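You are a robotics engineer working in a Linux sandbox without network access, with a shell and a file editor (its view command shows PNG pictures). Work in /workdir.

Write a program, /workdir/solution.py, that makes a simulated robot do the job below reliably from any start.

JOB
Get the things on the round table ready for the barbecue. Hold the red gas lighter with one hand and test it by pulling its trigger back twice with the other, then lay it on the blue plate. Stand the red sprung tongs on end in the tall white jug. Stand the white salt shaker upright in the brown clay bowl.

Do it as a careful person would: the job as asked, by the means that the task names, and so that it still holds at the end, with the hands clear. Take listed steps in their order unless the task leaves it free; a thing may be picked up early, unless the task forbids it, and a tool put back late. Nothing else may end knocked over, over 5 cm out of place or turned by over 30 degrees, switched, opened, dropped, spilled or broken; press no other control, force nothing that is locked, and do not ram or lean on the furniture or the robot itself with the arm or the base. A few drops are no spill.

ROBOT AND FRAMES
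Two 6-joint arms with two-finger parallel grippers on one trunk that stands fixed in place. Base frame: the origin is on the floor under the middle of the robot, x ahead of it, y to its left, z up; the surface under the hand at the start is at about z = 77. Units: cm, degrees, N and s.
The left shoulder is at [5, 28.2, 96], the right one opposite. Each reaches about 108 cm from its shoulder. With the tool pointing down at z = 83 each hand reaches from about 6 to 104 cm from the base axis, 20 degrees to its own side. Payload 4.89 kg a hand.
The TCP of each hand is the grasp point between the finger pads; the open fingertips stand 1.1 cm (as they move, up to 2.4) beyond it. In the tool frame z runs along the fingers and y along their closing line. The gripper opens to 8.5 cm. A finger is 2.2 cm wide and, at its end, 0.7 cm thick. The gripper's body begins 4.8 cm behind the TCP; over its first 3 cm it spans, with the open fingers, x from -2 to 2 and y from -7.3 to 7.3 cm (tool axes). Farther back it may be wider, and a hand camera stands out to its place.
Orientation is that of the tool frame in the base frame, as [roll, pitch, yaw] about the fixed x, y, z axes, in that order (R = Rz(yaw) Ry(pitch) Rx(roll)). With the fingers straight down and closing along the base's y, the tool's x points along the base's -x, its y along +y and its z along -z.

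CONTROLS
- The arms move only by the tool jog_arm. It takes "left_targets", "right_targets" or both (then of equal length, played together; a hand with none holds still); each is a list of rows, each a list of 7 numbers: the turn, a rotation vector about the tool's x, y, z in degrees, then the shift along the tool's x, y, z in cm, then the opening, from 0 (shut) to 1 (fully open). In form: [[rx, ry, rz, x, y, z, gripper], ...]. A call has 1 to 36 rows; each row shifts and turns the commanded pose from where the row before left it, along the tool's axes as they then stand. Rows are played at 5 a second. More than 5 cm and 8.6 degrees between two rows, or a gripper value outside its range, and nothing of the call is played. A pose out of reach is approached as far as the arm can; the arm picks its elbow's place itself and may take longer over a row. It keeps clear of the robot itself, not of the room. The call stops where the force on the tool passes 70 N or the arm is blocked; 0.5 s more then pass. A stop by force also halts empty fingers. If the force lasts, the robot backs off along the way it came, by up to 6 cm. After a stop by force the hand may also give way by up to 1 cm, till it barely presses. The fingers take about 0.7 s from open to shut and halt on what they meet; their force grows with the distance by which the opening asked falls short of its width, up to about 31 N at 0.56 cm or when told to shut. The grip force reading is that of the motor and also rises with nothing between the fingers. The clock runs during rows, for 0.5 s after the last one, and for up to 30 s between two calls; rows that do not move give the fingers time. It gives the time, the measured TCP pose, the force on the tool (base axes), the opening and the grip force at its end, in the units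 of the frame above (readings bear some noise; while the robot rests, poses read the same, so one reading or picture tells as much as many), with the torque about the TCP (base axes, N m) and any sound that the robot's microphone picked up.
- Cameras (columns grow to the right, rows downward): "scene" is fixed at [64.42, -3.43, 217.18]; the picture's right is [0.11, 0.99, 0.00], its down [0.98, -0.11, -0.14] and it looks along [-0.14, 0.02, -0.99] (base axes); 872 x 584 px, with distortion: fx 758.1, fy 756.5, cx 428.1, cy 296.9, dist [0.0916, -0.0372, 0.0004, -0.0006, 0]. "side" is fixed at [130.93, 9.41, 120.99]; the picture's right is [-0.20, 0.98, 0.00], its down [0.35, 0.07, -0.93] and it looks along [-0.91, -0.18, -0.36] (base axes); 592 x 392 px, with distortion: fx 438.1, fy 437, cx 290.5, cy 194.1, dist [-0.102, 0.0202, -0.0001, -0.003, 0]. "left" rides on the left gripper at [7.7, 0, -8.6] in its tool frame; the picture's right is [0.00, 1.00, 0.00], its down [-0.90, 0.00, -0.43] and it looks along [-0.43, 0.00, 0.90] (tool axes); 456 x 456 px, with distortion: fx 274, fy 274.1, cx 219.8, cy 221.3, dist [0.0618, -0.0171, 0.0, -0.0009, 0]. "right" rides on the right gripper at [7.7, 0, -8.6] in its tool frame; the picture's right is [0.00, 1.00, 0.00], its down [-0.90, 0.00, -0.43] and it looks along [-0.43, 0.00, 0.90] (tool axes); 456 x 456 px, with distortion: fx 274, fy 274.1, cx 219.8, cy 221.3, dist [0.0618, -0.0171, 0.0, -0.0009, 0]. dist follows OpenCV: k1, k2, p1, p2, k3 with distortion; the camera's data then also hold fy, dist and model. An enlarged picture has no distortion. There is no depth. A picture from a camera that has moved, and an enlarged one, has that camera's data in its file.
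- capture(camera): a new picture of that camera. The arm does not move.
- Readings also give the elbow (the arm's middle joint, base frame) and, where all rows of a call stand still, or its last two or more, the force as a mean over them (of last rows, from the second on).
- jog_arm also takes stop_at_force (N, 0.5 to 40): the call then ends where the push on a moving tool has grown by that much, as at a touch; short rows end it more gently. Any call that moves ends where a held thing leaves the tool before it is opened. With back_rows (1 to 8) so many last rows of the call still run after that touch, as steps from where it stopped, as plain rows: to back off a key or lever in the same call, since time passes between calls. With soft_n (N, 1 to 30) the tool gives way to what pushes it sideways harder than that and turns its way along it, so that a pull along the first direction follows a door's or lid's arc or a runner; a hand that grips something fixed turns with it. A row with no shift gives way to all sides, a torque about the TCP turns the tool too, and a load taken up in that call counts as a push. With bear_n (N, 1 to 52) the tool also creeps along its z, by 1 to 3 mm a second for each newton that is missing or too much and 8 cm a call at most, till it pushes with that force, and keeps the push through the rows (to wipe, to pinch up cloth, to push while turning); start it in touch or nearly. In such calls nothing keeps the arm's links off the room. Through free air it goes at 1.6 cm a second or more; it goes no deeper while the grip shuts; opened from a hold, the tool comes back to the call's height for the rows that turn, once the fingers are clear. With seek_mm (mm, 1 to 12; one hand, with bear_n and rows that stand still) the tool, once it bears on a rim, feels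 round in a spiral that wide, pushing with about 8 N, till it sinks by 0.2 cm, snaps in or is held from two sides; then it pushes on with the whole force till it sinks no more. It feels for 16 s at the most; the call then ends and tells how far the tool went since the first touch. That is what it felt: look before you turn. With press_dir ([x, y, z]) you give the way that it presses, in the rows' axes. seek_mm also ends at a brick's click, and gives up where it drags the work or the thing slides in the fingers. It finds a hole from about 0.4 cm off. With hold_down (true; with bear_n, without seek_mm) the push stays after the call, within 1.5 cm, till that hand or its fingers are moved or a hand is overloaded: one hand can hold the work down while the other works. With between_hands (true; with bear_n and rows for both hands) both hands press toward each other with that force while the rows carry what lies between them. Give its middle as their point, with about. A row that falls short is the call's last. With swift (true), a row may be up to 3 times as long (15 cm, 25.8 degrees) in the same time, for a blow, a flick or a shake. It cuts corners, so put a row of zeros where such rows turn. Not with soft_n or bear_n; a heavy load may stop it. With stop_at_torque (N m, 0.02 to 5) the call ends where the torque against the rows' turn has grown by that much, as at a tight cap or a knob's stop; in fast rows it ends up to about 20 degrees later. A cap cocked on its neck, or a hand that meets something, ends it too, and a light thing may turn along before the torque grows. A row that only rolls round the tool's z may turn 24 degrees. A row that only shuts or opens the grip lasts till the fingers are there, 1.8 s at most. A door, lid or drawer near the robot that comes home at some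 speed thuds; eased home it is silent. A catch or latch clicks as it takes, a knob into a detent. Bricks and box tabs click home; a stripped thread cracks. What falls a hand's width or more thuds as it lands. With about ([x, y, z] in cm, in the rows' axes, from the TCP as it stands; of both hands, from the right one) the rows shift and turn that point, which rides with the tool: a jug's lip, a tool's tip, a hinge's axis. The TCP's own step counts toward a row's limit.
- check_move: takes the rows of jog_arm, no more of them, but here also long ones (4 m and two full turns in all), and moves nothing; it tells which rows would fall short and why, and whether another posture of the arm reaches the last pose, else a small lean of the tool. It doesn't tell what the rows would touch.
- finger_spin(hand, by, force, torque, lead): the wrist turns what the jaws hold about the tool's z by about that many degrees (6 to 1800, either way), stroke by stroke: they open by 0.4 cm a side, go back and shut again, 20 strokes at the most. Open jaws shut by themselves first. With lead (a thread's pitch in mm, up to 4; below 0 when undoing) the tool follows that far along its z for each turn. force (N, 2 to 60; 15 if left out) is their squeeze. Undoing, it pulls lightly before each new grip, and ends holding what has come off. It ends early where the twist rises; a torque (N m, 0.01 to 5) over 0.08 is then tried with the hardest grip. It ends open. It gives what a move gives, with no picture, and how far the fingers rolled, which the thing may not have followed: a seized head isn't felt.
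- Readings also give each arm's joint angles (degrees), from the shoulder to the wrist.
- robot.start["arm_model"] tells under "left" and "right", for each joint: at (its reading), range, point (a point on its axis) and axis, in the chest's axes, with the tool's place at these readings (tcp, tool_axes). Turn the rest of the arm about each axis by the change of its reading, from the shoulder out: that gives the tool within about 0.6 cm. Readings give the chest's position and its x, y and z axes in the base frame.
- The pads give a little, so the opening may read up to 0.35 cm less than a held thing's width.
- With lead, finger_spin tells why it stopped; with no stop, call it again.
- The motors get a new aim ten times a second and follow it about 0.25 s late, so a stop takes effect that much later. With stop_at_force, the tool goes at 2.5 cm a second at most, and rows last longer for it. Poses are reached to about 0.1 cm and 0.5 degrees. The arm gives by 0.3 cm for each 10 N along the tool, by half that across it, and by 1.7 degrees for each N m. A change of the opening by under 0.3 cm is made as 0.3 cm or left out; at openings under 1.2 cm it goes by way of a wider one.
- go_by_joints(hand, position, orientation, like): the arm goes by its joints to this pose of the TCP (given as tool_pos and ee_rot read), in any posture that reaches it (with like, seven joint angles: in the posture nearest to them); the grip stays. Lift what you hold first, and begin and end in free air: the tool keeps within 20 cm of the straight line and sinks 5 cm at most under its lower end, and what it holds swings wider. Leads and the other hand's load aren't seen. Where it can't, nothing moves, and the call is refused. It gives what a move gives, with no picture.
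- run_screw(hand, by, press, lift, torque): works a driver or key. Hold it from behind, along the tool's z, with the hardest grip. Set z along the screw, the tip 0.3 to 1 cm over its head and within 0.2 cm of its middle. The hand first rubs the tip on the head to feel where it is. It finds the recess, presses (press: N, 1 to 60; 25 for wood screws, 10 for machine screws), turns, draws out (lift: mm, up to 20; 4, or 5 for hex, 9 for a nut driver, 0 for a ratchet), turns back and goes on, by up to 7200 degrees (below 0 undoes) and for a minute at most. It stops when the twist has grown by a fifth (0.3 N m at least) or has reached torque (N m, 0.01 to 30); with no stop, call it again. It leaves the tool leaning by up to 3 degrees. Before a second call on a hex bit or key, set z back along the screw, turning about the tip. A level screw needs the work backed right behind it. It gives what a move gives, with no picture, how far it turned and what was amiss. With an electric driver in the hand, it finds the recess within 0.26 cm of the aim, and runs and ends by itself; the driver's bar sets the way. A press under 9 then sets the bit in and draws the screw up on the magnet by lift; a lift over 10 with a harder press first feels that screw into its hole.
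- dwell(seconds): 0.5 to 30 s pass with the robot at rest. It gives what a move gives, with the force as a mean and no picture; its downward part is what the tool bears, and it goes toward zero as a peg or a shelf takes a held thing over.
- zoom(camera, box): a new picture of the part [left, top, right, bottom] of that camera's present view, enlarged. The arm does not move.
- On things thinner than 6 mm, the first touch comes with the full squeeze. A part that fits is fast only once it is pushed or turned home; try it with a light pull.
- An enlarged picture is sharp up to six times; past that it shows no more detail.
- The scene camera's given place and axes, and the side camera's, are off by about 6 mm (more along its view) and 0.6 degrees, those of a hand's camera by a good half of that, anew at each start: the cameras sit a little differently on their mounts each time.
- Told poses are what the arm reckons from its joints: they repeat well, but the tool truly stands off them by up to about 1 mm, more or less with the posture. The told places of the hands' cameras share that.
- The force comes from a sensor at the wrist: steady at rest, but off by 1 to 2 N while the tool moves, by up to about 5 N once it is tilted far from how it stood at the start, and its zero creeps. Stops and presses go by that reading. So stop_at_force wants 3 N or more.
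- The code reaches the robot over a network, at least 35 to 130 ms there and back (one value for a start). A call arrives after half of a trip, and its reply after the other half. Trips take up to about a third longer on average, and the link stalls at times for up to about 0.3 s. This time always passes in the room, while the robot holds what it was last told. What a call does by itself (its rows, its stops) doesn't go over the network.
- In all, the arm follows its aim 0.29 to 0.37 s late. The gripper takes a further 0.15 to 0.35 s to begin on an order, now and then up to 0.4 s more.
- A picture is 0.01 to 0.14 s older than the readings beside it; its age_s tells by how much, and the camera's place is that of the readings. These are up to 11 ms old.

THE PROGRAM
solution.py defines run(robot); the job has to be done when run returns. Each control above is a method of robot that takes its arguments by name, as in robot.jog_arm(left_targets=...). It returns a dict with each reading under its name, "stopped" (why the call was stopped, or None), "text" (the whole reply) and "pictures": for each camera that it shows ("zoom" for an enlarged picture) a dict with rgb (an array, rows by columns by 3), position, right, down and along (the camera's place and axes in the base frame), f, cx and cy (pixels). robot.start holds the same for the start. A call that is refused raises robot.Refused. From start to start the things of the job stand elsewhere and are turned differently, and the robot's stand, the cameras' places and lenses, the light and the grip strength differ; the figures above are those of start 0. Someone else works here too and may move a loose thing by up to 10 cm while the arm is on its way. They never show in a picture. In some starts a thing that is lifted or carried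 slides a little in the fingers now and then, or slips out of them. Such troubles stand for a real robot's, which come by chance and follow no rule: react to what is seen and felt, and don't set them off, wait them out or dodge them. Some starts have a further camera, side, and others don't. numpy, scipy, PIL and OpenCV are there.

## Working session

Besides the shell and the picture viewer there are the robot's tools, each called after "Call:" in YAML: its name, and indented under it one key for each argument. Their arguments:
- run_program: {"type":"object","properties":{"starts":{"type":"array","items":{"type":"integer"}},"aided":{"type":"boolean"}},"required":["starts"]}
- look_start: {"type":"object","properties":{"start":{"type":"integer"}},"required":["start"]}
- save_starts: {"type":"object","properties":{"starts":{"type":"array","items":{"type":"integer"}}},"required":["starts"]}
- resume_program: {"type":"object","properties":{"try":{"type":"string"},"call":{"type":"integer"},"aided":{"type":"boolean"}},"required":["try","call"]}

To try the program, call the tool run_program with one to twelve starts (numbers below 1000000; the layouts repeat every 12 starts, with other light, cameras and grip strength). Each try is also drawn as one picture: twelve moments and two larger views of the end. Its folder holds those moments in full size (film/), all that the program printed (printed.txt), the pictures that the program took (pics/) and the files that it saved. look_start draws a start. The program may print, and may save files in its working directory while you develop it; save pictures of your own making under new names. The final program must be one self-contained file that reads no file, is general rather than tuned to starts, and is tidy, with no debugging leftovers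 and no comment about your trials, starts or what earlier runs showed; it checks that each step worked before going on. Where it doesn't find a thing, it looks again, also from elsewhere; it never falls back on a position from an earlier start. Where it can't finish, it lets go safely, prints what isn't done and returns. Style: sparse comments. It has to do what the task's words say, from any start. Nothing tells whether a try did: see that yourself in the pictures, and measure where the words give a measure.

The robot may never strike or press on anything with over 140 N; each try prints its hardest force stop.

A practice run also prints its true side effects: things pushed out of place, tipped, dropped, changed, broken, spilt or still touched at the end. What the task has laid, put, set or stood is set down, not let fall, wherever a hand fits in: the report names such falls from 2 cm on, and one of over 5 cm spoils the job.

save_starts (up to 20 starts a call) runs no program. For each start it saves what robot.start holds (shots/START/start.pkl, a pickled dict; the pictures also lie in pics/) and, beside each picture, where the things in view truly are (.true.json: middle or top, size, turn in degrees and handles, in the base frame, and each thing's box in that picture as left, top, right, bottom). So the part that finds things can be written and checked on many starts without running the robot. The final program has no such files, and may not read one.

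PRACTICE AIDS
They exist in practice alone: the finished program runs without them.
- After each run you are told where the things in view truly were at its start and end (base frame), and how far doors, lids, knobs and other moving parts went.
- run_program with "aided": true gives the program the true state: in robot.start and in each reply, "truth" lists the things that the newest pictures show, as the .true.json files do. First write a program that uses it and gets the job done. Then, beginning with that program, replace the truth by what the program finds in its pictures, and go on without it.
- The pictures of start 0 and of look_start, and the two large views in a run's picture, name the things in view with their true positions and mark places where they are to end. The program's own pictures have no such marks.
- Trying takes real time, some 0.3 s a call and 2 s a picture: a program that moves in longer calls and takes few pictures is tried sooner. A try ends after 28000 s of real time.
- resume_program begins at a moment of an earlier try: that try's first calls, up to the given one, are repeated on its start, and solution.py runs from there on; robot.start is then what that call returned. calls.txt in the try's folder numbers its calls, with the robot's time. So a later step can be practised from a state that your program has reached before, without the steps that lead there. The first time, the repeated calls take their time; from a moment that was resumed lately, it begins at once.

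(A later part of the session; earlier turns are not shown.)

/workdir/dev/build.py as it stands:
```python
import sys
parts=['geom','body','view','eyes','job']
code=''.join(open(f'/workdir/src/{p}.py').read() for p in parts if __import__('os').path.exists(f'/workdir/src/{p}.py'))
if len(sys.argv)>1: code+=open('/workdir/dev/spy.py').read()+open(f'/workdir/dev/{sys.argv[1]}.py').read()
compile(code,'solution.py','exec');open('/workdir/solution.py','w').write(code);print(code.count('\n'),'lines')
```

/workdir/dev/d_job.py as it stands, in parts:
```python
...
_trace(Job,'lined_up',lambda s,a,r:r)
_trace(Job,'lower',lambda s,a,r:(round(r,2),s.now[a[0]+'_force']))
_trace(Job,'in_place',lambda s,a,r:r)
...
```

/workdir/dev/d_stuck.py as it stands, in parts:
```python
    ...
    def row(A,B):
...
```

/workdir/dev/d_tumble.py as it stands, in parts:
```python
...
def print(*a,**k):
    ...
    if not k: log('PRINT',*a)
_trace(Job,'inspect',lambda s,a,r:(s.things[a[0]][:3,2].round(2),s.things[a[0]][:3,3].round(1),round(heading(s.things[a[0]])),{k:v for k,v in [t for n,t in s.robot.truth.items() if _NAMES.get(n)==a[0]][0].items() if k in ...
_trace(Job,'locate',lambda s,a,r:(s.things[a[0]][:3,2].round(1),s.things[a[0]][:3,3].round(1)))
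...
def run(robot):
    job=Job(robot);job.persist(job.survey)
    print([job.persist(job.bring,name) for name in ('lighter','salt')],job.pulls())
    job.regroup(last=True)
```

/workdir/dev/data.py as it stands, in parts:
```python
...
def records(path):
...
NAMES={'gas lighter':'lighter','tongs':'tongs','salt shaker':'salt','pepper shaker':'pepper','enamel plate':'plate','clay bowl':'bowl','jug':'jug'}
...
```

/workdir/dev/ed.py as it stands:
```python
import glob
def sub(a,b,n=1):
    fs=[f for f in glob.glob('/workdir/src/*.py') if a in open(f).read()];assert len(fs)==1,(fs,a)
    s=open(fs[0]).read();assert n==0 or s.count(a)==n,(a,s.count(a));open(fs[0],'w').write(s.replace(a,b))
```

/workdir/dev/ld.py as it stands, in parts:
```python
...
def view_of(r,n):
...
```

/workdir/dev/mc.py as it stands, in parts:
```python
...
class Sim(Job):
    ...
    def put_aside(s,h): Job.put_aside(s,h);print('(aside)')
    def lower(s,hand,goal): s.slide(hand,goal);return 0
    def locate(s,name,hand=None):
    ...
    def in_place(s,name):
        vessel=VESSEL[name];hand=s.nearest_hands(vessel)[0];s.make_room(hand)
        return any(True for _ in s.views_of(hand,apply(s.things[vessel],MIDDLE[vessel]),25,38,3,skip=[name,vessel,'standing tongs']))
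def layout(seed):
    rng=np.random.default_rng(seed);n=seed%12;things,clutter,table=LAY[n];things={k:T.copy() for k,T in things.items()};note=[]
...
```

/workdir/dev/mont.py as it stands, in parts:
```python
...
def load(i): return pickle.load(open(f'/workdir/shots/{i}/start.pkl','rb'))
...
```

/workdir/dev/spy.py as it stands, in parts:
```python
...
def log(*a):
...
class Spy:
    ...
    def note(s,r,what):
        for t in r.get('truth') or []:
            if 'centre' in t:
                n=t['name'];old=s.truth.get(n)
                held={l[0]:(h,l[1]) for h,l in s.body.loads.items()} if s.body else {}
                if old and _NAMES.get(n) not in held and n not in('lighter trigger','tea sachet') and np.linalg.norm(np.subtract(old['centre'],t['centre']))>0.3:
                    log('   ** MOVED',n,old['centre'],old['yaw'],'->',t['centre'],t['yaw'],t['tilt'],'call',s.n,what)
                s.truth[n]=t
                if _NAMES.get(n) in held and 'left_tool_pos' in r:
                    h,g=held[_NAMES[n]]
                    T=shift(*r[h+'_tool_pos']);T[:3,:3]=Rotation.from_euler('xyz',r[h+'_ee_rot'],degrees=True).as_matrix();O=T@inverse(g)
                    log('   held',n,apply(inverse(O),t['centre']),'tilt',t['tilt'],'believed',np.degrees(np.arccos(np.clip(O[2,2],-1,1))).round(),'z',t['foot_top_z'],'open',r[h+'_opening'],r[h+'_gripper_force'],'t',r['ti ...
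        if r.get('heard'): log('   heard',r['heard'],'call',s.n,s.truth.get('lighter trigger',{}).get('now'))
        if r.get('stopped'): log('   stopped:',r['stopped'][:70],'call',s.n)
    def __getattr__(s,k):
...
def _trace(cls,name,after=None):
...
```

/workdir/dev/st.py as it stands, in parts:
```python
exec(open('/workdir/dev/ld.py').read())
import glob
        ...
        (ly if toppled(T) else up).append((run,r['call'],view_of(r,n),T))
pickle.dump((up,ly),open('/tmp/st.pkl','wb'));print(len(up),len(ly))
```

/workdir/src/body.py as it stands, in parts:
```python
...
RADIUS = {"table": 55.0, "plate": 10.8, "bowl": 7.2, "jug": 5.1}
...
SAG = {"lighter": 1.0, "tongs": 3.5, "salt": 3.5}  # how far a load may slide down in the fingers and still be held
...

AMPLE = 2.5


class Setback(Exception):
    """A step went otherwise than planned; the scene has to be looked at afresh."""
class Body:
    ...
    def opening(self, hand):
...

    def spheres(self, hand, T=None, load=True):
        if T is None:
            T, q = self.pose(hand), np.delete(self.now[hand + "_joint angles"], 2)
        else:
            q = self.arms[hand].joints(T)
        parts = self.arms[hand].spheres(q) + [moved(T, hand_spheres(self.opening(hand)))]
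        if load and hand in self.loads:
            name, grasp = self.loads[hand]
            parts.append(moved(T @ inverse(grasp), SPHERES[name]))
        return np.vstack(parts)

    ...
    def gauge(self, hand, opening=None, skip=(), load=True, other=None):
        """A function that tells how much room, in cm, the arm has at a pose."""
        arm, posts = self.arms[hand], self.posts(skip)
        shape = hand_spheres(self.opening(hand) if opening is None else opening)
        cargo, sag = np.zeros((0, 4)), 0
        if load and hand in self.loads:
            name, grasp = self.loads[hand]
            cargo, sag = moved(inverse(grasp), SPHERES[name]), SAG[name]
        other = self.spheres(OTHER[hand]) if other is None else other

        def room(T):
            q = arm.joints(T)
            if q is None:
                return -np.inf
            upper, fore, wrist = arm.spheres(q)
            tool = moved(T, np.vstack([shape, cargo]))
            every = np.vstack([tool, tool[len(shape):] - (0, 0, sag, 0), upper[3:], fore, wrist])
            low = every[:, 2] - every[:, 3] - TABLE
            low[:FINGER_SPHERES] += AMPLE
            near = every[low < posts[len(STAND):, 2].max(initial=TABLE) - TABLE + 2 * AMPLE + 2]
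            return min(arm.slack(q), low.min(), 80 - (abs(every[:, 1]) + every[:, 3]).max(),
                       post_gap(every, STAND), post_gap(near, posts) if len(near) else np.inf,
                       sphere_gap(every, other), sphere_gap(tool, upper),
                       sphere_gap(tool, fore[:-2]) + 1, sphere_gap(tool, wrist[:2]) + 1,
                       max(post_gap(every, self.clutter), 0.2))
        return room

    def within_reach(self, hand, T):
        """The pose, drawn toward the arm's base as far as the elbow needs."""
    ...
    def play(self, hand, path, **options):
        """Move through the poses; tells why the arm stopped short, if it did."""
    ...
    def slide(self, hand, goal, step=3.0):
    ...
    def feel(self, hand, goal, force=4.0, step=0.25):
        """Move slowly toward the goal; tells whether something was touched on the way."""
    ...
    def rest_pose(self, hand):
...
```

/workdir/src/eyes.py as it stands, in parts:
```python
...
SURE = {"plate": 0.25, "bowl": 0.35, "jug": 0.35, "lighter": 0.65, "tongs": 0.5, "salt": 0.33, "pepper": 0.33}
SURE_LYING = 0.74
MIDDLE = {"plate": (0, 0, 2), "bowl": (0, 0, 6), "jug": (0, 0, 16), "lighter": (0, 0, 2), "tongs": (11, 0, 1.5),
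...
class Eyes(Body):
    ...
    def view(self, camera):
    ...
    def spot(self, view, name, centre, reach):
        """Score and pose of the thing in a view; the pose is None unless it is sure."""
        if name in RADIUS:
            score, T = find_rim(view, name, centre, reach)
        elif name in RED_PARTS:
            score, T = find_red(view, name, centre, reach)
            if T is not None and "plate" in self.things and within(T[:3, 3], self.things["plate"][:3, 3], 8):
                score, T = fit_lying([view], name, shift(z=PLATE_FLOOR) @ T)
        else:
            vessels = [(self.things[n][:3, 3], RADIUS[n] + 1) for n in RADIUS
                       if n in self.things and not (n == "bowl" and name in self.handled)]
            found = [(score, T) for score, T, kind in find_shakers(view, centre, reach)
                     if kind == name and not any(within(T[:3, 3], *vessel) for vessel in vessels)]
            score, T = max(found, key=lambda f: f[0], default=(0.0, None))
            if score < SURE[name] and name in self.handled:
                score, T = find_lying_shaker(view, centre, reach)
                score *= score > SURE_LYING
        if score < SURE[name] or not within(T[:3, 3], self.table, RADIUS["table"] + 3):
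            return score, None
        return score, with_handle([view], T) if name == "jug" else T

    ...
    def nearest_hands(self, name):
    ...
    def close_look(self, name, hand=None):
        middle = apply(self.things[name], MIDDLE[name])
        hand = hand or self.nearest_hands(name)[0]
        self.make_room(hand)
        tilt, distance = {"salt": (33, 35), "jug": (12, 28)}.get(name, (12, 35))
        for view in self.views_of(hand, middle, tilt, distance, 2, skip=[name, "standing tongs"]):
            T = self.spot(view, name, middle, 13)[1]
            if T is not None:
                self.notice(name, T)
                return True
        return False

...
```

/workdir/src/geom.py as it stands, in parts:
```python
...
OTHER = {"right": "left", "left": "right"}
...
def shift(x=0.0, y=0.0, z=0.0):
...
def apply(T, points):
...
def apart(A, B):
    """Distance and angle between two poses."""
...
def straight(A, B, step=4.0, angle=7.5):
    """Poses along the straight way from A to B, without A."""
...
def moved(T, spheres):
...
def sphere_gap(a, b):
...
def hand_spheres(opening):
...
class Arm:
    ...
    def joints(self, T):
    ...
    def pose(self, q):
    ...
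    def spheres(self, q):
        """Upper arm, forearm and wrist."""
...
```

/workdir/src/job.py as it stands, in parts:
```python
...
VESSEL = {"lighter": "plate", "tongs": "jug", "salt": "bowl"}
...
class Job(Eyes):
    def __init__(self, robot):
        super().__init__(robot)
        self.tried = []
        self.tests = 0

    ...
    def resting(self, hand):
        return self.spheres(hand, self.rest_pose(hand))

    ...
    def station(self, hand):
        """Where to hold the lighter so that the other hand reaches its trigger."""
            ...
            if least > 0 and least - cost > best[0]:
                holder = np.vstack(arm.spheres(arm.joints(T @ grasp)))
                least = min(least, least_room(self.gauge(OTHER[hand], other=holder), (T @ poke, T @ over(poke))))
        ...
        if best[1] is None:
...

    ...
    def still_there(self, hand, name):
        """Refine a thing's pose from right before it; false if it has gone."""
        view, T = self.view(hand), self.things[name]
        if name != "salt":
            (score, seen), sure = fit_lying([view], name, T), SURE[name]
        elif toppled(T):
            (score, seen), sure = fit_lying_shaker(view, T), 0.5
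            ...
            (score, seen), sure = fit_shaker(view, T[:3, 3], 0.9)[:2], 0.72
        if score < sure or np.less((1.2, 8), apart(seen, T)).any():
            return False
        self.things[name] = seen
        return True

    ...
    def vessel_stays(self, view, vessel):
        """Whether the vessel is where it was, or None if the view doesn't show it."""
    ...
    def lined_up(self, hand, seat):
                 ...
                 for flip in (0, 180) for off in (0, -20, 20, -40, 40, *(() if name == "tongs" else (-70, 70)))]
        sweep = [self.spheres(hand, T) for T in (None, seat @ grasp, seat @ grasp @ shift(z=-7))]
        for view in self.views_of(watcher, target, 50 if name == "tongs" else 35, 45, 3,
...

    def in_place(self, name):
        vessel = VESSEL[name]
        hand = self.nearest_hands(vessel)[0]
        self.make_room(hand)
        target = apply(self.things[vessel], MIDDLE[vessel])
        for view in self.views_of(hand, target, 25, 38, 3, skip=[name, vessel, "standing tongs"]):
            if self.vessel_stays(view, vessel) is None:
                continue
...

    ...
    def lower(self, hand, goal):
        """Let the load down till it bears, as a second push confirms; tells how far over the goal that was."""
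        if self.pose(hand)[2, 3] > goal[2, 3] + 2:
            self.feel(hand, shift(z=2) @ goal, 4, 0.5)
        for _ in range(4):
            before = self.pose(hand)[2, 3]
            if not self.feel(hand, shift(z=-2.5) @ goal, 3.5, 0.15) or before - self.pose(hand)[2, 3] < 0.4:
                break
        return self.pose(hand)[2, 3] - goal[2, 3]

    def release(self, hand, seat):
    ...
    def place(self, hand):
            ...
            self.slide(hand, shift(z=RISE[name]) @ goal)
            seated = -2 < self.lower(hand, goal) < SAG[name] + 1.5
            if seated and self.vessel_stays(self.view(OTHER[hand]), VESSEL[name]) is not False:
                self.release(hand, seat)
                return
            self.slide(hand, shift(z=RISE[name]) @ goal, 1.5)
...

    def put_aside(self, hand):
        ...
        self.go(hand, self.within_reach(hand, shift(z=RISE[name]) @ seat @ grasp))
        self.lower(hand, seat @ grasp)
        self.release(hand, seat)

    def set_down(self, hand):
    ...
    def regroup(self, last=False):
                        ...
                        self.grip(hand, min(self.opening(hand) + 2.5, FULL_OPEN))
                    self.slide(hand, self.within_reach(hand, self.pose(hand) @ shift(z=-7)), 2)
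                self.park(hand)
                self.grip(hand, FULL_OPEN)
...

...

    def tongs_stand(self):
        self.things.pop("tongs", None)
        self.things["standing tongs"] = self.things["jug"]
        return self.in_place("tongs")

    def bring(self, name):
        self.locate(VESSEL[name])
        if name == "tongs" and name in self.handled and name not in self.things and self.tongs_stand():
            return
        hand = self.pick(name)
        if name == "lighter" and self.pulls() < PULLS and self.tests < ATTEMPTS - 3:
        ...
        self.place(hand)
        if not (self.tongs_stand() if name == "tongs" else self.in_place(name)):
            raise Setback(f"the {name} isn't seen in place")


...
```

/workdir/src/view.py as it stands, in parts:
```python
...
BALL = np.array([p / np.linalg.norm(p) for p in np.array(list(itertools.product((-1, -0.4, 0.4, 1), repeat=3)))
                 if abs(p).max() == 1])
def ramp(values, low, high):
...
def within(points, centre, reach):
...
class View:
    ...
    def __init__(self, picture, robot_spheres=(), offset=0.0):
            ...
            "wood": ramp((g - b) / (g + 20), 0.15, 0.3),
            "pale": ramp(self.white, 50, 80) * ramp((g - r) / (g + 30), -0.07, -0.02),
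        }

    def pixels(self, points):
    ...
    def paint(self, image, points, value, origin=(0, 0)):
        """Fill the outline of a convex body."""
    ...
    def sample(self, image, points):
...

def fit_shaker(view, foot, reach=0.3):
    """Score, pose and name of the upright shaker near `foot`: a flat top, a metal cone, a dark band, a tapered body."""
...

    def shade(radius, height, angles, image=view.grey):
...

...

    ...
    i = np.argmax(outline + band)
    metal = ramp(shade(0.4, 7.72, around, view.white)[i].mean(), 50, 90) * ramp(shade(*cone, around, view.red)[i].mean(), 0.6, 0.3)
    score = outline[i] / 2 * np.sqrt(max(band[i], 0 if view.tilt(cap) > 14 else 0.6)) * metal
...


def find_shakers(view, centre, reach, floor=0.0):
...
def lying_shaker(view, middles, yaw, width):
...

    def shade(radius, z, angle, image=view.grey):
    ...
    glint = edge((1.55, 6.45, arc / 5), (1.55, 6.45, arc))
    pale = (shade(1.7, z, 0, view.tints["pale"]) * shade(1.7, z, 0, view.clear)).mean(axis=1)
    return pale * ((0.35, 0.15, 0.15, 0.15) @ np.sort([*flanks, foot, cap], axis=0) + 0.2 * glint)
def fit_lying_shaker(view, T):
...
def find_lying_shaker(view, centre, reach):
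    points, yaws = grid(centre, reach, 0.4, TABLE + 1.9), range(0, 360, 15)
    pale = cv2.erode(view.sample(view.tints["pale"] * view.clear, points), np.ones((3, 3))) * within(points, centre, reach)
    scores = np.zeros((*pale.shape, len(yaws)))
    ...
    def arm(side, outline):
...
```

```bash
cd /workdir && cat > /tmp/t8.py <<'E'
exec(open('/workdir/dev/ld.py').read())
up,ly=pickle.load(open('/tmp/st.pkl','rb'));rng=np.random.default_rng(0)
base=open('/workdir/src/view.py').read()
def variant(subs):
    s=base
    for a,b in subs: assert a in s;s=s.replace(a,b)
    g=dict(globals());exec(s,g);return g
offs=[np.array([*(d*np.array([np.cos(a),np.sin(a)])),0]) for d,a in zip(rng.uniform(2.5,8,8),rng.uniform(0,6.3,8))]
for label,subs in (('now',[]),('metal30',[("[i].mean(), 50, 90)","[i].mean(), 25, 55)")])):
    g=variant(subs);F=g['fit_shaker']
    t=np.array([F(v,T[:3,3],0.9)[0] for _,_,v,T in up]);f=np.array([F(v,T[:3,3]+o,0.9)[0] for _,_,v,T in up[::2] for o in offs[:5]])
    print(label,'true low',np.sort(t)[:16],'false high',np.sort(f)[-12:],np.percentile(f,[50,90]))
    print([(r[:3],r[-2:],c) for (r,c,_,_),s in zip(up,t) if s<0.75])
print('classes',[(r,c) for r,c,v,T in up if fit_shaker(v,T[:3,3],0.3)[2]!='salt'])
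for r,c,v,T in ly:
    s,P=fit_lying_shaker(v,T);pale=v.tints['pale'];v.tints['pale']=pale*0+1;s2,P2=fit_lying_shaker(v,T)
    f=max(fit_lying_shaker(v,shift(*o)@T)[0]*np.less(apart(fit_lying_shaker(v,shift(*o)@T)[1],shift(*o)@T),(1.2,8)).all() for o in offs[:4]);v.tints['pale']=pale
    pts=apply(T,[(0,0,z) for z in (1,3,5)])+(0,0,1.7);print(r,c,round(s,2),round(s2,2),'false',round(f,2),np.round(apart(P2,T),1),'white',v.sample(v.white,pts[None]).round(),'pale',v.sample(pale,pts[None]))
E
python3 /tmp/t8.py | sed 's/np.float64//g; s/np.int64//g'
```

```text
now true low [0.1  0.23 0.4  0.55 0.58 0.6  0.6  0.61 0.61 0.61 0.66 0.77 0.79 0.8  0.82 0.82] false high [0.53 0.54 0.56 0.57 0.59 0.61 0.63 0.65 0.66 0.68 0.72 0.72] [0.01 0.41]
[('025', '54', 129), ('025', '54', 143), ('025', '54', 158), ('025', '54', 172), ('025', '54', 186), ('025', '54', 200), ('025', '54', 215), ('025', '55', 204), ('025', '55', 215), ('025', '55', 228), ('025', '55', 241)]
metal30 true low [0.55 0.58 0.6  0.6  0.61 0.61 0.61 0.77 0.79 0.8  0.82 0.82 0.82 0.83 0.83 0.83] false high [0.53 0.54 0.56 0.57 0.59 0.61 0.63 0.65 0.66 0.68 0.72 0.72] [0.12 0.45]
[('025', '54', 129), ('025', '54', 143), ('025', '54', 158), ('025', '54', 172), ('025', '54', 186), ('025', '54', 200), ('025', '54', 215)]
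classes [('022_start48', 213), ('022_start50', 191), ('022_start50', 193)]
025_start52 126 0.62 0.81 false 0.0 [0.2 3. ] white [[163. 200. 220.]] pale [[0.52 0.75 0.96]]
025_start52 128 0.36 0.78 false 0.22 [0.2 1.5] white [[107. 156. 194.]] pale [[0.   0.61 0.88]]
025_start52 139 0.72 0.8 false 0.32 [0.2 4. ] white [[185. 212. 253.]] pale [[0.71 0.93 1.  ]]
025_start52 141 0.64 0.96 false 0.2 [0.2 3. ] white [[189. 196. 253.]] pale [[0.57 0.76 1.  ]]
025_start52 220 0.49 0.93 false 0.0 [0.1 1.5] white [[146. 150. 157.]] pale [[0.45 0.47 0.61]]
025_start52 231 0.52 0.94 false 0.0 [0.1 1.5] white [[139. 139. 148.]] pale [[0.41 0.46 0.69]]
025_start52 233 0.36 0.92 false 0.1 [0.1 1.5] white [[133. 138. 145.]] pale [[0.26 0.45 0.49]]
025_start52 244 0.46 0.94 false 0.08 [0.1 1. ] white [[153. 148. 161.]] pale [[0.46 0.4  0.58]]
025_start53 126 0.93 0.94 false 0.09 [0.5 2.5] white [[240. 236. 236.]] pale [[1.   0.94 0.97]]
025_start53 128 0.93 0.95 false 0.31 [0.1 0. ] white [[223. 223. 222.]] pale [[0.97 1.   1.  ]]
025_start55 125 0.82 0.82 false 0.0 [0.2 5. ] white [[255. 255. 249.]] pale [[1.   1.   0.96]]
025_start55 127 0.76 0.76 false 0.0 [0.1 0.5] white [[255. 238.  40.]] pale [[1.   0.98 0.  ]]
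025_start55 154 0.89 0.89 false 0.13 [0.1 1.5] white [[239. 236. 239.]] pale [[1. 1. 1.]]
025_start55 169 0.97 0.97 false 0.14 [0.4 4. ] white [[255. 253. 255.]] pale [[1. 1. 1.]]
025_start55 171 0.98 0.98 false 0.4 [0.1 0.5] white [[244. 243. 243.]] pale [[1. 1. 1.]]
```

```bash
cd /workdir && python3 - <<'E'
exec(open('dev/ed.py').read())
sub('''            "pale": ramp(self.white, 50, 80) * ramp((g - r) / (g + 30), -0.07, -0.02),
''','''            "pale": ramp(self.white, 50, 80) * ramp((g - r) / (g + 30), -0.07, -0.02),
            "ivory": ramp(self.white, 50, 80) * ramp((g - r) / (g + 30), -0.13, -0.07),
''')
sub('''shade(1.7, z, 0, view.tints["pale"])''','''shade(1.7, z, 0, view.tints["ivory"])''')
sub('''view.sample(view.tints["pale"] * view.clear, points)''','''view.sample(view.tints["ivory"] * view.clear, points)''')
sub("[i].mean(), 50, 90)","[i].mean(), 30, 60)")
E
cat > /tmp/t9.py <<'E'
exec(open('/workdir/dev/ld.py').read())
import time
for run in sys.argv[1:]:
    n=int(run[-2:]);R=records(f'/workdir/runs/{run}/data.pkl')
    L=[r for r in R if r['truth'].get('salt shaker',{}).get('tilt',0)>80 and not r['loads'] and r['truth']['salt shaker']['centre'][2]>70]
    seen=set();k=0
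    for r in L:
        t=np.array(r['truth']['salt shaker']['centre']);v=view_of(r,n);key=(r['camera'],*(v.position/5).round(),*(t/3).round())
        if key in seen or np.linalg.norm(v.position-t)<26: continue
        seen.add(key);k+=1
        if k>9: break
        t0=time.time();uv=v.pixels(t);vis=(0<uv).all() and (uv<v.shape[::-1]).all() and v.sample(v.clear,t[None,None])[0,0]>.5
        s,T=find_lying_shaker(v,t,4) if vis else (0,None)
        v.paint(v.clear,t+5*BALL,0);f,F=find_lying_shaker(v,r['table'],55)
        print(run,r['call'],r['camera'],'d',round(np.linalg.norm(v.position-t)),'true',round(s,2),'' if T is None else round(np.linalg.norm(apply(T,(0,0,3.85))-t),1),'false',round(f,2),F[:2,3].round(),round(time.time()-t0),flush=True)
E
(timeout 500 python3 /tmp/t9.py 025_start51 025_start52 025_start53 025_start55 018_start33 > /tmp/a.txt & timeout 500 python3 /tmp/t9.py 017_start32 018_start3{4,5,6,7,8,9} 018_start4{0,1,2,3} > /tmp/b.txt; wait); cat /tmp/a.txt /tmp/b.txt | sed 's/np.float64//g; s/_start/ /' 
```

```text
025 51 124 left d 47 true 0.93 0.5 false 0.52 [88. 59.] 4
025 51 126 scene d 129 true 0.62 0.4 false 0.6 [44. 46.] 8
025 51 128 right d 86 true 0  false 0.53 [47. 50.] 4
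025 51 130 right d 82 true 0.95 0.4 false 0.56 [131.   9.] 4
025 51 133 left d 36 true 0.72 0.5 false 0.48 [119.  58.] 4
025 51 135 left d 36 true 0.46 2.7 false 0.6 [120.  58.] 6
025 51 159 left d 49 true 0.85 0.6 false 0.67 [111.  67.] 6
025 52 119 right d 42 true 0.74 0.4 false 0.55 [120. -59.] 8
025 52 121 scene d 120 true 0.99 0.9 false 0.5 [120. -25.] 8
025 52 123 right d 34 true 0.96 0.3 false 0.58 [ 81. -46.] 6
025 52 136 right d 35 true 0.95 0.3 false 0.6 [ 81. -46.] 6
025 52 158 right d 57 true 0  false 0.56 [120. -59.] 5
025 52 161 left d 36 true 0.53 0.2 false 0.55 [116. -34.] 6
025 52 163 left d 36 true 0.72 0.1 false 0.48 [ 43. -19.] 7
025 52 165 scene d 124 true 0.82 0.7 false 0.51 [ 42. -28.] 7
025 52 167 right d 68 true 0  false 0.51 [106. -36.] 5
025 53 119 right d 48 true 0.78 0.5 false 0.47 [ 57. -25.] 4
025 53 121 scene d 97 true 0.98 1.4 false 0.51 [59. 23.] 8
025 53 123 left d 35 true 0.86 0.6 false 0.56 [112.  22.] 5
025 55 118 right d 51 true 0.75 0.6 false 0.42 [102.  15.] 4
025 55 120 scene d 122 true 0.97 2.4 false 0.57 [63. 36.] 7
025 55 122 right d 35 true 0.76 0.3 false 0.55 [ 87. -16.] 5
025 55 145 right d 45 true 0.84 0.4 false 0.44 [102.  15.] 4
025 55 148 left d 35 true 0.76 0.2 false 0.47 [61. 19.] 4
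025 55 150 left d 35 true 0.84 0.1 false 0.45 [66. 18.] 4
025 55 162 right d 45 true 0.89 0.5 false 0.43 [ 56. -22.] 3
025 55 165 left d 36 true 0.83 0.2 false 0.53 [60. 19.] 4
018 33 41 scene d 124 true 0.98 0.7 false 0.61 [67. 41.] 7
018 33 43 left d 36 true 0.78 0.3 false 0.57 [85.  9.] 5
018 33 45 left d 36 true 0.51 2.4 false 0.43 [129. -11.] 4
018 33 47 left d 31 true 0.91 0.4 false 0.52 [135.  -8.] 4
018 33 49 left d 31 true 0.61 0.9 false 0.48 [130.  -6.] 6
018 33 56 right d 78 true 0.82 0.4 false 0.48 [109.  22.] 5
018 33 58 right d 67 true 0.71 2.2 false 0.51 [127. -31.] 6
018 33 60 right d 52 true 0.93 0.3 false 0.59 [120.  42.] 4
018 33 63 left d 72 true 0.91 0.6 false 0.56 [69. 37.] 4
017 32 41 scene d 114 true 0.96 0.5 false 0.54 [65. 29.] 6
017 32 43 right d 35 true 0.91 0.1 false 0.64 [125. -23.] 5
017 32 45 right d 35 true 0.86 0.0 false 0.58 [ 93. -19.] 5
017 32 47 right d 30 true 0.82 0.1 false 0.53 [ 87. -10.] 4
017 32 49 right d 48 true 0.87 0.1 false 0.58 [130.  19.] 7
017 32 55 right d 73 true 0.77 0.1 false 0.55 [104.  23.] 7
017 32 57 right d 60 true 0.78 0.3 false 0.51 [108.  22.] 9
017 32 59 right d 50 true 0.58 0.0 false 0.55 [119.  40.] 7
017 32 62 left d 78 true 0.66 0.5 false 0.48 [29. 14.] 5
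018 34 39 scene d 169 true 0.94 0.6 false 0.53 [91.  4.] 8
018 34 41 right d 36 true 0.77 0.2 false 0.49 [112. -32.] 6
018 34 43 right d 36 true 0.91 0.4 false 0.49 [105. -40.] 5
018 34 45 right d 31 true 0.56 0.2 false 0.6 [117. -29.] 6
018 34 47 right d 38 true 0.76 0.3 false 0.58 [114. -26.] 5
018 34 53 right d 82 true 0  false 0.41 [ 45. -19.] 6
018 34 55 right d 66 true 0.59 0.4 false 0.57 [135. -38.] 8
018 34 57 right d 70 true 0  false 0.66 [139. -25.] 5
018 34 60 left d 102 true 0  false 0.63 [108.   2.] 4
018 38 41 scene d 110 true 0.94 0.4 false 0.63 [113.  46.] 8
018 38 43 left d 35 true 0.82 0.3 false 0.62 [127.  30.] 4
018 38 45 left d 36 true 0.71 0.5 false 0.68 [ 71. -57.] 3
018 38 47 left d 30 true 0.93 0.1 false 0.43 [136.   3.] 4
018 38 49 left d 48 true 0.9 0.1 false 0.65 [127. -35.] 5
018 38 55 right d 69 true 0.93 0.1 false 0.55 [72. 22.] 4
018 38 57 right d 57 true 0.65 0.4 false 0.46 [121.  38.] 6
018 38 59 right d 45 true 0.94 0.2 false 0.55 [119.  38.] 6
018 38 62 left d 65 true 0.85 0.5 false 0.67 [87. 52.] 5
018 39 36 scene d 133 true 0.97 0.7 false 0.63 [49. 45.] 8
018 39 38 left d 35 true 0.91 0.2 false 0.43 [81. 50.] 4
018 39 40 left d 35 true 0.74 0.3 false 0.59 [123.  54.] 6
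018 39 46 right d 95 true 0  false 0.58 [84. 59.] 5
018 39 48 right d 91 true 0.94 3.0 false 0.59 [130.   8.] 6
018 39 50 right d 70 true 0.84 2.2 false 0.58 [131.   8.] 5
018 39 53 left d 69 true 0.71 0.6 false 0.61 [101.  76.] 5
018 39 55 left d 53 true 0.7 0.4 false 0.54 [134.  31.] 5
018 39 57 left d 62 true 0  false 0.6 [127.  46.] 3
018 41 41 scene d 104 true 0.39 1.6 false 0.57 [64. 33.] 6
018 41 43 left d 35 true 0.93 0.3 false 0.6 [65. 32.] 5
018 41 45 left d 35 true 0.91 0.3 false 0.51 [ 49. -48.] 5
018 41 47 left d 30 true 0.9 0.3 false 0.4 [82. 19.] 4
018 41 49 left d 30 true 0.76 0.1 false 0.5 [ 59. -10.] 4
018 41 56 right d 60 true 0  false 0.64 [60. 25.] 3
018 41 58 right d 53 true 0  false 0.48 [128. -27.] 3
018 41 60 right d 42 true 0.59 1.6 false 0.57 [125.  40.] 5
018 41 63 left d 56 true 0.89 0.3 false 0.61 [52. 27.] 4
018 42 42 scene d 114 true 0.67 2.0 false 0.58 [53.  7.] 5
018 42 44 left d 34 true 0.9 0.1 false 0.53 [58. 12.] 4
018 42 46 left d 35 true 0.86 0.1 false 0.5 [ 55. -19.] 5
018 42 48 left d 29 true 0.9 0.1 false 0.53 [58.  6.] 5
018 42 50 left d 30 true 0.82 0.3 false 0.45 [88. -1.] 5
018 42 57 right d 62 true 0.86 0.5 false 0.53 [106. -41.] 6
018 42 59 right d 52 true 0.77 0.3 false 0.6 [121. -26.] 7
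018 42 61 right d 42 true 0.73 0.2 false 0.57 [133.  -2.] 6
018 42 64 left d 61 true 0.45 0.7 false 0.54 [126.  36.] 6
018 43 41 scene d 111 true 0.59 2.0 false 0.52 [62. 34.] 7
018 43 43 right d 36 true 0.9 0.0 false 0.58 [98. 10.] 3
018 43 45 right d 36 true 0.83 0.1 false 0.47 [ 86. -24.] 5
018 43 47 right d 31 true 0.76 0.1 false 0.4 [92.  4.] 4
018 43 49 right d 49 true 0.59 0.0 false 0.49 [123.  25.] 5
018 43 55 right d 68 true 0.87 0.2 false 0.5 [62. 25.] 5
018 43 57 right d 53 true 0.84 0.1 false 0.46 [95.  7.] 5
018 43 59 right d 48 true 0.93 0.1 false 0.56 [125.  35.] 5
018 43 62 left d 77 true 0.7 0.9 false 0.66 [85. 52.] 5
```

```bash
cd /workdir && cp -r src src_v025 && python3 - <<'E'
exec(open('dev/ed.py').read())
sub("SURE_LYING = 0.74","SURE_LYING = 0.7")
# arm margins
sub("AMPLE = 2.5\n","AMPLE = 2.5\nARM_MARGIN = 3.5  # what the robot itself keeps free round the links of the other arm\n")
sub('''    def spheres(self, hand, T=None, load=True):''','''    def spheres(self, hand, T=None, load=True, margin=0.0):''')
sub('''        parts = self.arms[hand].spheres(q) + [moved(T, hand_spheres(self.opening(hand)))]
''','''        parts = [np.vstack(self.arms[hand].spheres(q)) + (0, 0, 0, margin), moved(T, hand_spheres(self.opening(hand)))]
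''')
sub("other = self.spheres(OTHER[hand]) if other is None else other","other = self.spheres(OTHER[hand], margin=ARM_MARGIN) if other is None else other")
sub('''            every = np.vstack([tool, tool[len(shape):] - (0, 0, sag, 0), upper[3:], fore, wrist])
''','''            links = np.vstack([upper[3:], fore, wrist])
            every = np.vstack([tool, tool[len(shape):] - (0, 0, sag, 0), links])
''')
sub('''                       sphere_gap(every, other), sphere_gap(tool, upper),
                       sphere_gap(tool, fore[:-2]) + 1, sphere_gap(tool, wrist[:2]) + 1,
''','''                       sphere_gap(tool, other), sphere_gap(links, other) - ARM_MARGIN, sphere_gap(tool, upper),
                       sphere_gap(tool, fore[:-2]) + 1, sphere_gap(tool, wrist[:2]) + 1,
''')
sub("return self.spheres(hand, self.rest_pose(hand))","return self.spheres(hand, self.rest_pose(hand), margin=ARM_MARGIN)")
sub("holder = np.vstack(arm.spheres(arm.joints(T @ grasp)))","holder = np.vstack(arm.spheres(arm.joints(T @ grasp))) + (0, 0, 0, ARM_MARGIN)")
sub("sweep = [self.spheres(hand, T) for T in (None, seat @ grasp, seat @ grasp @ shift(z=-7))]","sweep = [self.spheres(hand, T, margin=ARM_MARGIN) for T in (None, seat @ grasp, seat @ grasp @ shift(z=-7))]")
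# shakers
sub('''            vessels = [(self.things[n][:3, 3], RADIUS[n] + 1) for n in RADIUS
                       if n in self.things and not (n == "bowl" and name in self.handled)]
''','''            taken = [(T[:3, 3], RADIUS.get(n, 1.9) + 1) for n, T in self.things.items()
                     if n in (*RADIUS, "salt", "pepper") and n != name and not (n == "bowl" and name in self.handled)]
''')
sub("not any(within(T[:3, 3], *vessel) for vessel in vessels)]","not any(within(T[:3, 3], *place) for place in taken)]")
sub('''middle, tilt, distance, 2, skip=''','''middle, tilt, distance, 3, skip=''')
# still there
sub('''        """Refine a thing's pose from right before it; false if it has gone."""
''','''        """Refine a thing's pose from right before it; false if it has gone.

        What was missed twice before, and each time found again in the same place, is only hidden by glare or shade.
        """
''')
sub('''np.less((1.2, 8), apart(seen, T)).any():
            return False
''','''np.less((1.2, 8), apart(seen, T)).any():
            self.missed.append(T)
            return sum(apart(T, old)[0] < 1.5 for old in self.missed) > 2
''')
sub('''        self.tried = []
''','''        self.tried, self.missed = [], []
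        self.laid = set()
''')
# lower
sub('''        """Let the load down till it bears, as a second push confirms; tells how far over the goal that was."""
        if self.pose(hand)[2, 3] > goal[2, 3] + 2:
            self.feel(hand, shift(z=2) @ goal, 4, 0.5)
        for _ in range(4):
            before = self.pose(hand)[2, 3]
            if not self.feel(hand, shift(z=-2.5) @ goal, 3.5, 0.15) or before - self.pose(hand)[2, 3] < 0.4:
                break
        return self.pose(hand)[2, 3] - goal[2, 3]
''','''        """Let the load down till it bears, as a second push confirms; true if that was about at the goal."""
        if self.pose(hand)[2, 3] > goal[2, 3] + 2:
            self.feel(hand, shift(z=2) @ goal, 4, 0.5)
        for _ in range(5):
            before = self.pose(hand)[2, 3]
            if not self.feel(hand, shift(z=-2.5) @ goal, 3.5, 0.15):
                break
            if before - self.pose(hand)[2, 3] < 0.4:
                return -2 < self.pose(hand)[2, 3] - goal[2, 3] < SAG[self.loads[hand][0]] + 1.5
        return False
''')
sub('''            seated = -2 < self.lower(hand, goal) < SAG[name] + 1.5
            if seated and self.vessel_stays(self.view(OTHER[hand]), VESSEL[name]) is not False:
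                self.release(hand, seat)
''','''            if self.lower(hand, goal) and self.vessel_stays(self.view(OTHER[hand]), VESSEL[name]) is not False:
                self.laid.add(name)
                self.release(hand, seat)
''')
sub('''        self.lower(hand, seat @ grasp)
        self.release(hand, seat)
''','''        if not self.lower(hand, seat @ grasp):
            raise Setback(f"the {name} doesn't come to rest on the table")
        self.release(hand, seat)
''')
sub('''                    self.slide(hand, self.within_reach(hand, self.pose(hand) @ shift(z=-7)), 2)
''','''                    self.play(hand, straight(self.pose(hand), self.within_reach(hand, self.pose(hand) @ shift(z=-7)), 2))
''')
sub('''    def tongs_stand(self):
        self.things.pop("tongs", None)
        self.things["standing tongs"] = self.things["jug"]
        return self.in_place("tongs")

''','')
sub('''        if name == "tongs" and name in self.handled and name not in self.things and self.tongs_stand():
            return
''','''        maybe_in_jug = name == "tongs" and name in self.handled and name not in self.things
        if (name in self.laid or maybe_in_jug) and self.in_place(name):
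            return
        self.laid.discard(name)
''')
sub('''if not (self.tongs_stand() if name == "tongs" else self.in_place(name)):''','''if not self.in_place(name):''')
sub('''        vessel = VESSEL[name]
        hand = self.nearest_hands(vessel)[0]
''','''        vessel = VESSEL[name]
        if name == "tongs":
            self.things.pop(name, None)
            self.things["standing tongs"] = self.things[vessel]
        hand = self.nearest_hands(vessel)[0]
''')
E
sed -i 's/def lower(s,hand,goal): s.slide(hand,goal);return 0/def lower(s,hand,goal): s.slide(hand,goal);return True/' dev/mc.py
python3 - <<'E'
s=open('/workdir/dev/mc.py').read()
s=s.replace("        vessel=VESSEL[name];hand=s.nearest_hands","        vessel=VESSEL[name]\n        if name=='tongs': s.things.pop(name,None);s.things['standing tongs']=s.things[vessel]\n        hand=s.nearest_hands")
open('/workdir/dev/mc.py','w').write(s)
s=open('/workdir/dev/spy.py').read()
if 'SHORT' not in s:
    s=s.replace("        if r.get('stopped'):","        for l in (r.get('text') or '').split('\\n'):\n            if 'out of reach' in l: log('   SHORT',l[-150:],r.get('left_joint angles'),r.get('right_joint angles'),'call',s.n)\n        if r.get('stopped'):")
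open('/workdir/dev/spy.py','w').write(s)
s=open('/workdir/dev/d_job.py').read()
s=s.replace("(round(r,2),s.now[a[0]+'_force'])","(r,round(s.pose(a[0])[2,3]-a[1][2,3],2),s.now[a[0]+'_force'])")
open('/workdir/dev/d_job.py','w').write(s)
E
(timeout 570 python3 dev/mc.py 0 40 > /tmp/n1.txt &  timeout 570 python3 dev/mc.py 48 88 > /tmp/n2.txt; wait); cat /tmp/n1.txt /tmp/n2.txt | wc -l;  cat /tmp/n1.txt /tmp/n2.txt | grep -v "cpu [0-9]* $" | cut -c1-260
```

```text
80
4 lay 4 ['plate', 'jug'] FAIL [True, False, True] rows 1507 cpu 13 the right hand can't reach the jug with this grasp. (aside) the left hand can't reach the jug with this grasp. (aside) the right hand can't reach the jug with this grasp. (aside) the right hand
18 lay 6 ['salt', 'bowl'] FAIL [True, True, False] rows 647 cpu 10 The tongs would bar the way to the salt. neither hand can get at the salt. The tongs would bar the way to the salt. neither hand can get at the salt. The tongs would bar the way to the salt. ne
63 lay 3 ['salt', 'plate'] OK rows 704 cpu 9 The tongs would bar the way to the salt. (aside) 
87 lay 3 ['jug', 'plate'] OK rows 669 cpu 10 The tongs would bar the way to the salt. (aside) 
```

```bash
cd /workdir && cat > /tmp/t10.py <<'E'
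exec(open('/workdir/dev/ld.py').read())
runs=sorted(glob.glob('/workdir/runs/01[459]_start*')+glob.glob('/workdir/runs/02[25]_start*'))[int(sys.argv[1])::2]
for f in runs:
    run=f.split('/')[-1];n=int(run.split('start')[1]);R=records(f+'/data.pkl')
    S=[r for r in R if not r['things']][2:];after=[r for r in R if r['things']][0];tr={}
    for r in R[:len(S)+6]: tr.update({NAMES[k]:np.array(t['centre']) for k,t in r['truth'].items() if k in('salt shaker','pepper shaker') and NAMES[k] not in tr})
    ves=[(after['things'][k][:3,3],RADIUS[k]+1) for k in RADIUS if k in after['things']];row={'salt':[],'pepper':[],'false':[]}
    for r in S:
        v=view_of(r,n);best={'salt':(0,''),'pepper':(0,''),'false':(0,'')}
        for s,T,kind in find_shakers(v,after['table'],55):
            if any(within(T[:3,3],*p) for p in ves): continue
            who=next((k for k in tr if within(T[:3,3],tr[k],3)),'false');best[who]=max(best[who],(s,kind))
        for k in row: row[k].append(best[k])
    fmt=lambda k:' '.join(f'{s:.2f}'[1:]+('' if kind==k else kind[0].upper()) for s,kind in row[k] if s>(.25 if k=='false' else .33))
    print(run,'| salt',fmt('salt'),'| pepper',fmt('pepper'),'| false',fmt('false'),flush=True)
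E
(timeout 560 python3 /tmp/t10.py 0 > /tmp/a.txt & timeout 560 python3 /tmp/t10.py 1 > /tmp/b.txt; wait); sort /tmp/a.txt /tmp/b.txt
```

```text
014_start10 | salt .45 .64 .59 | pepper  | false .83P .69P .77P .74P .45P
014_start11 | salt .62 .71 .60 .62 .42 .56 .67 | pepper .66 .56 .47 .53 .52 .52 .62 | false 
014_start2 | salt .77 .52 .55 .69 .67 .57 .81 | pepper .83 .64 .47 .54 .79 | false 
014_start3 | salt .70 .38 .51 | pepper .72 .51 .60 .59 | false 
014_start4 | salt .73 .71 .69 .60 | pepper  | false .68P .73P .74P .50P .44P
014_start5 | salt .92 .69 | pepper .92 .44 .62 .73 .60 .59 .70 | false .26S
014_start6 | salt .00 .57 .49 .81 | pepper .68 .51 .79 .39 .66 | false .26P
014_start7 | salt .69 .69 .54 .58 .71 .57 | pepper .68 .49 .59 .65 .63 .68 .89 | false 
014_start8 | salt .50 .62 .59 .69 .56 | pepper .81 .60 .71 .69 .62 .72 .58 | false 
014_start9 | salt .61 .48 .70 .49 .63 | pepper  | false .87P .60P .48P .71P
015_start20 | salt .69 .70 .61 | pepper .91 .74 .63 .63 .68 .59 | false .73S
015_start21 | salt .82 .60 .39 .80 .65 | pepper  | false .70P .60P .47P .66P
015_start22 | salt .51 .40 .53 .33 | pepper  | false .77P .70P .70P .69P .47P .45P
015_start23 | salt .44 .58 .49 .65 | pepper .71 .45 .43 .51 .75 | false .27S
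015_start24 | salt .67 .81 .76 .56 .60 | pepper .60 .52 .45 .66 .55 .60 .62 | false 
015_start25 | salt .64 .72 .75 .63 .69 .56 .64 | pepper .81 .65 .57 .50 .77 | false .26P
015_start26 | salt .54 .58 .59 .68 .62 .52 .75 | pepper .40 .57 .45 .48 .75 | false .26S
015_start27 | salt .84 .36 .45 .58 .60 | pepper .76 .59 .62 .67 .75 | false .30P
015_start28 | salt .61 .67 .66 .44 .56 | pepper  | false .72P .67P .68P .66P .46P
015_start29 | salt .69 .89 .66 | pepper .65 .72 .76 .57 .55 .60 | false 
015_start30 | salt .72 .67 .45 .77 | pepper .79 .55 .83 .55 .47 .69 | false .29S .31S
015_start31 | salt .60 .79 .64 .60 .61 .55 | pepper .71 .56 .68 .61 .55 .62 .74 | false 
019_start44 | salt .60 .46 .45 .61 | pepper .66 .47 .36 .66 .68 .75 .62 | false 
022_start45 | salt .60 .60 .56 .83 .63 .50 .67 | pepper  | false .86P .64P .46P .73P
022_start46 | salt .56 .50 .43 | pepper  | false .69P .59P .62P .31P .35P
022_start47 | salt .51 .68 .51 .74 .51 .70 | pepper .77 .52 .39 .47 .54 .46 .81 | false .26S .25P
022_start48 | salt .49 .62 .80 .54 .61 | pepper .75 .48 .61 .70 .61 .75 .71 | false 
022_start49 | salt .78 .74 .68 .60 .58 .69 | pepper .61 .51 .84 | false .25P
022_start50 | salt .73 .54 .61 .67 .66 .61 .87 | pepper .77 .59 .53 .51 .75 | false .27S .26S
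025_start51 | salt .61 .42 .45 .60 .58 | pepper .73 .56 .67 .61 .75 | false .26P
025_start52 | salt .75 .69 .68 .46 | pepper .78 .70 .69 .51 .35 .37 | false 
025_start53 | salt .66 .84 .61 .82 | pepper .57 .67 .73 .57 .57 .72 | false 
025_start54 | salt .67 .72 .48 .71 | pepper .84 .50 .81 .50 .50 .70 | false .26S
025_start55 | salt .97 .77 .61 .63 .62 .51 | pepper .75 .52 .59 .70 .63 .61 .72 | false 
025_start56 | salt .35 .44 .60 .64 | pepper .62S .48 .55 .59 .73 .66 .65 | false .26S
```

```bash
cd /workdir && python3 - <<'E'
old=open('/workdir/dev/d_tumble.py').read();i=old.index("_trace(Job,'inspect'")
open('/workdir/dev/tumble.py','w').write(old[i:])
E
cat dev/d_job.py dev/tumble.py > dev/d_tumble.py; sed -i "s/for name in ('lighter','salt')\]/for name in ('salt',)]/" dev/d_tumble.py; python3 dev/build.py d_tumble
```

```text
1533 lines
```

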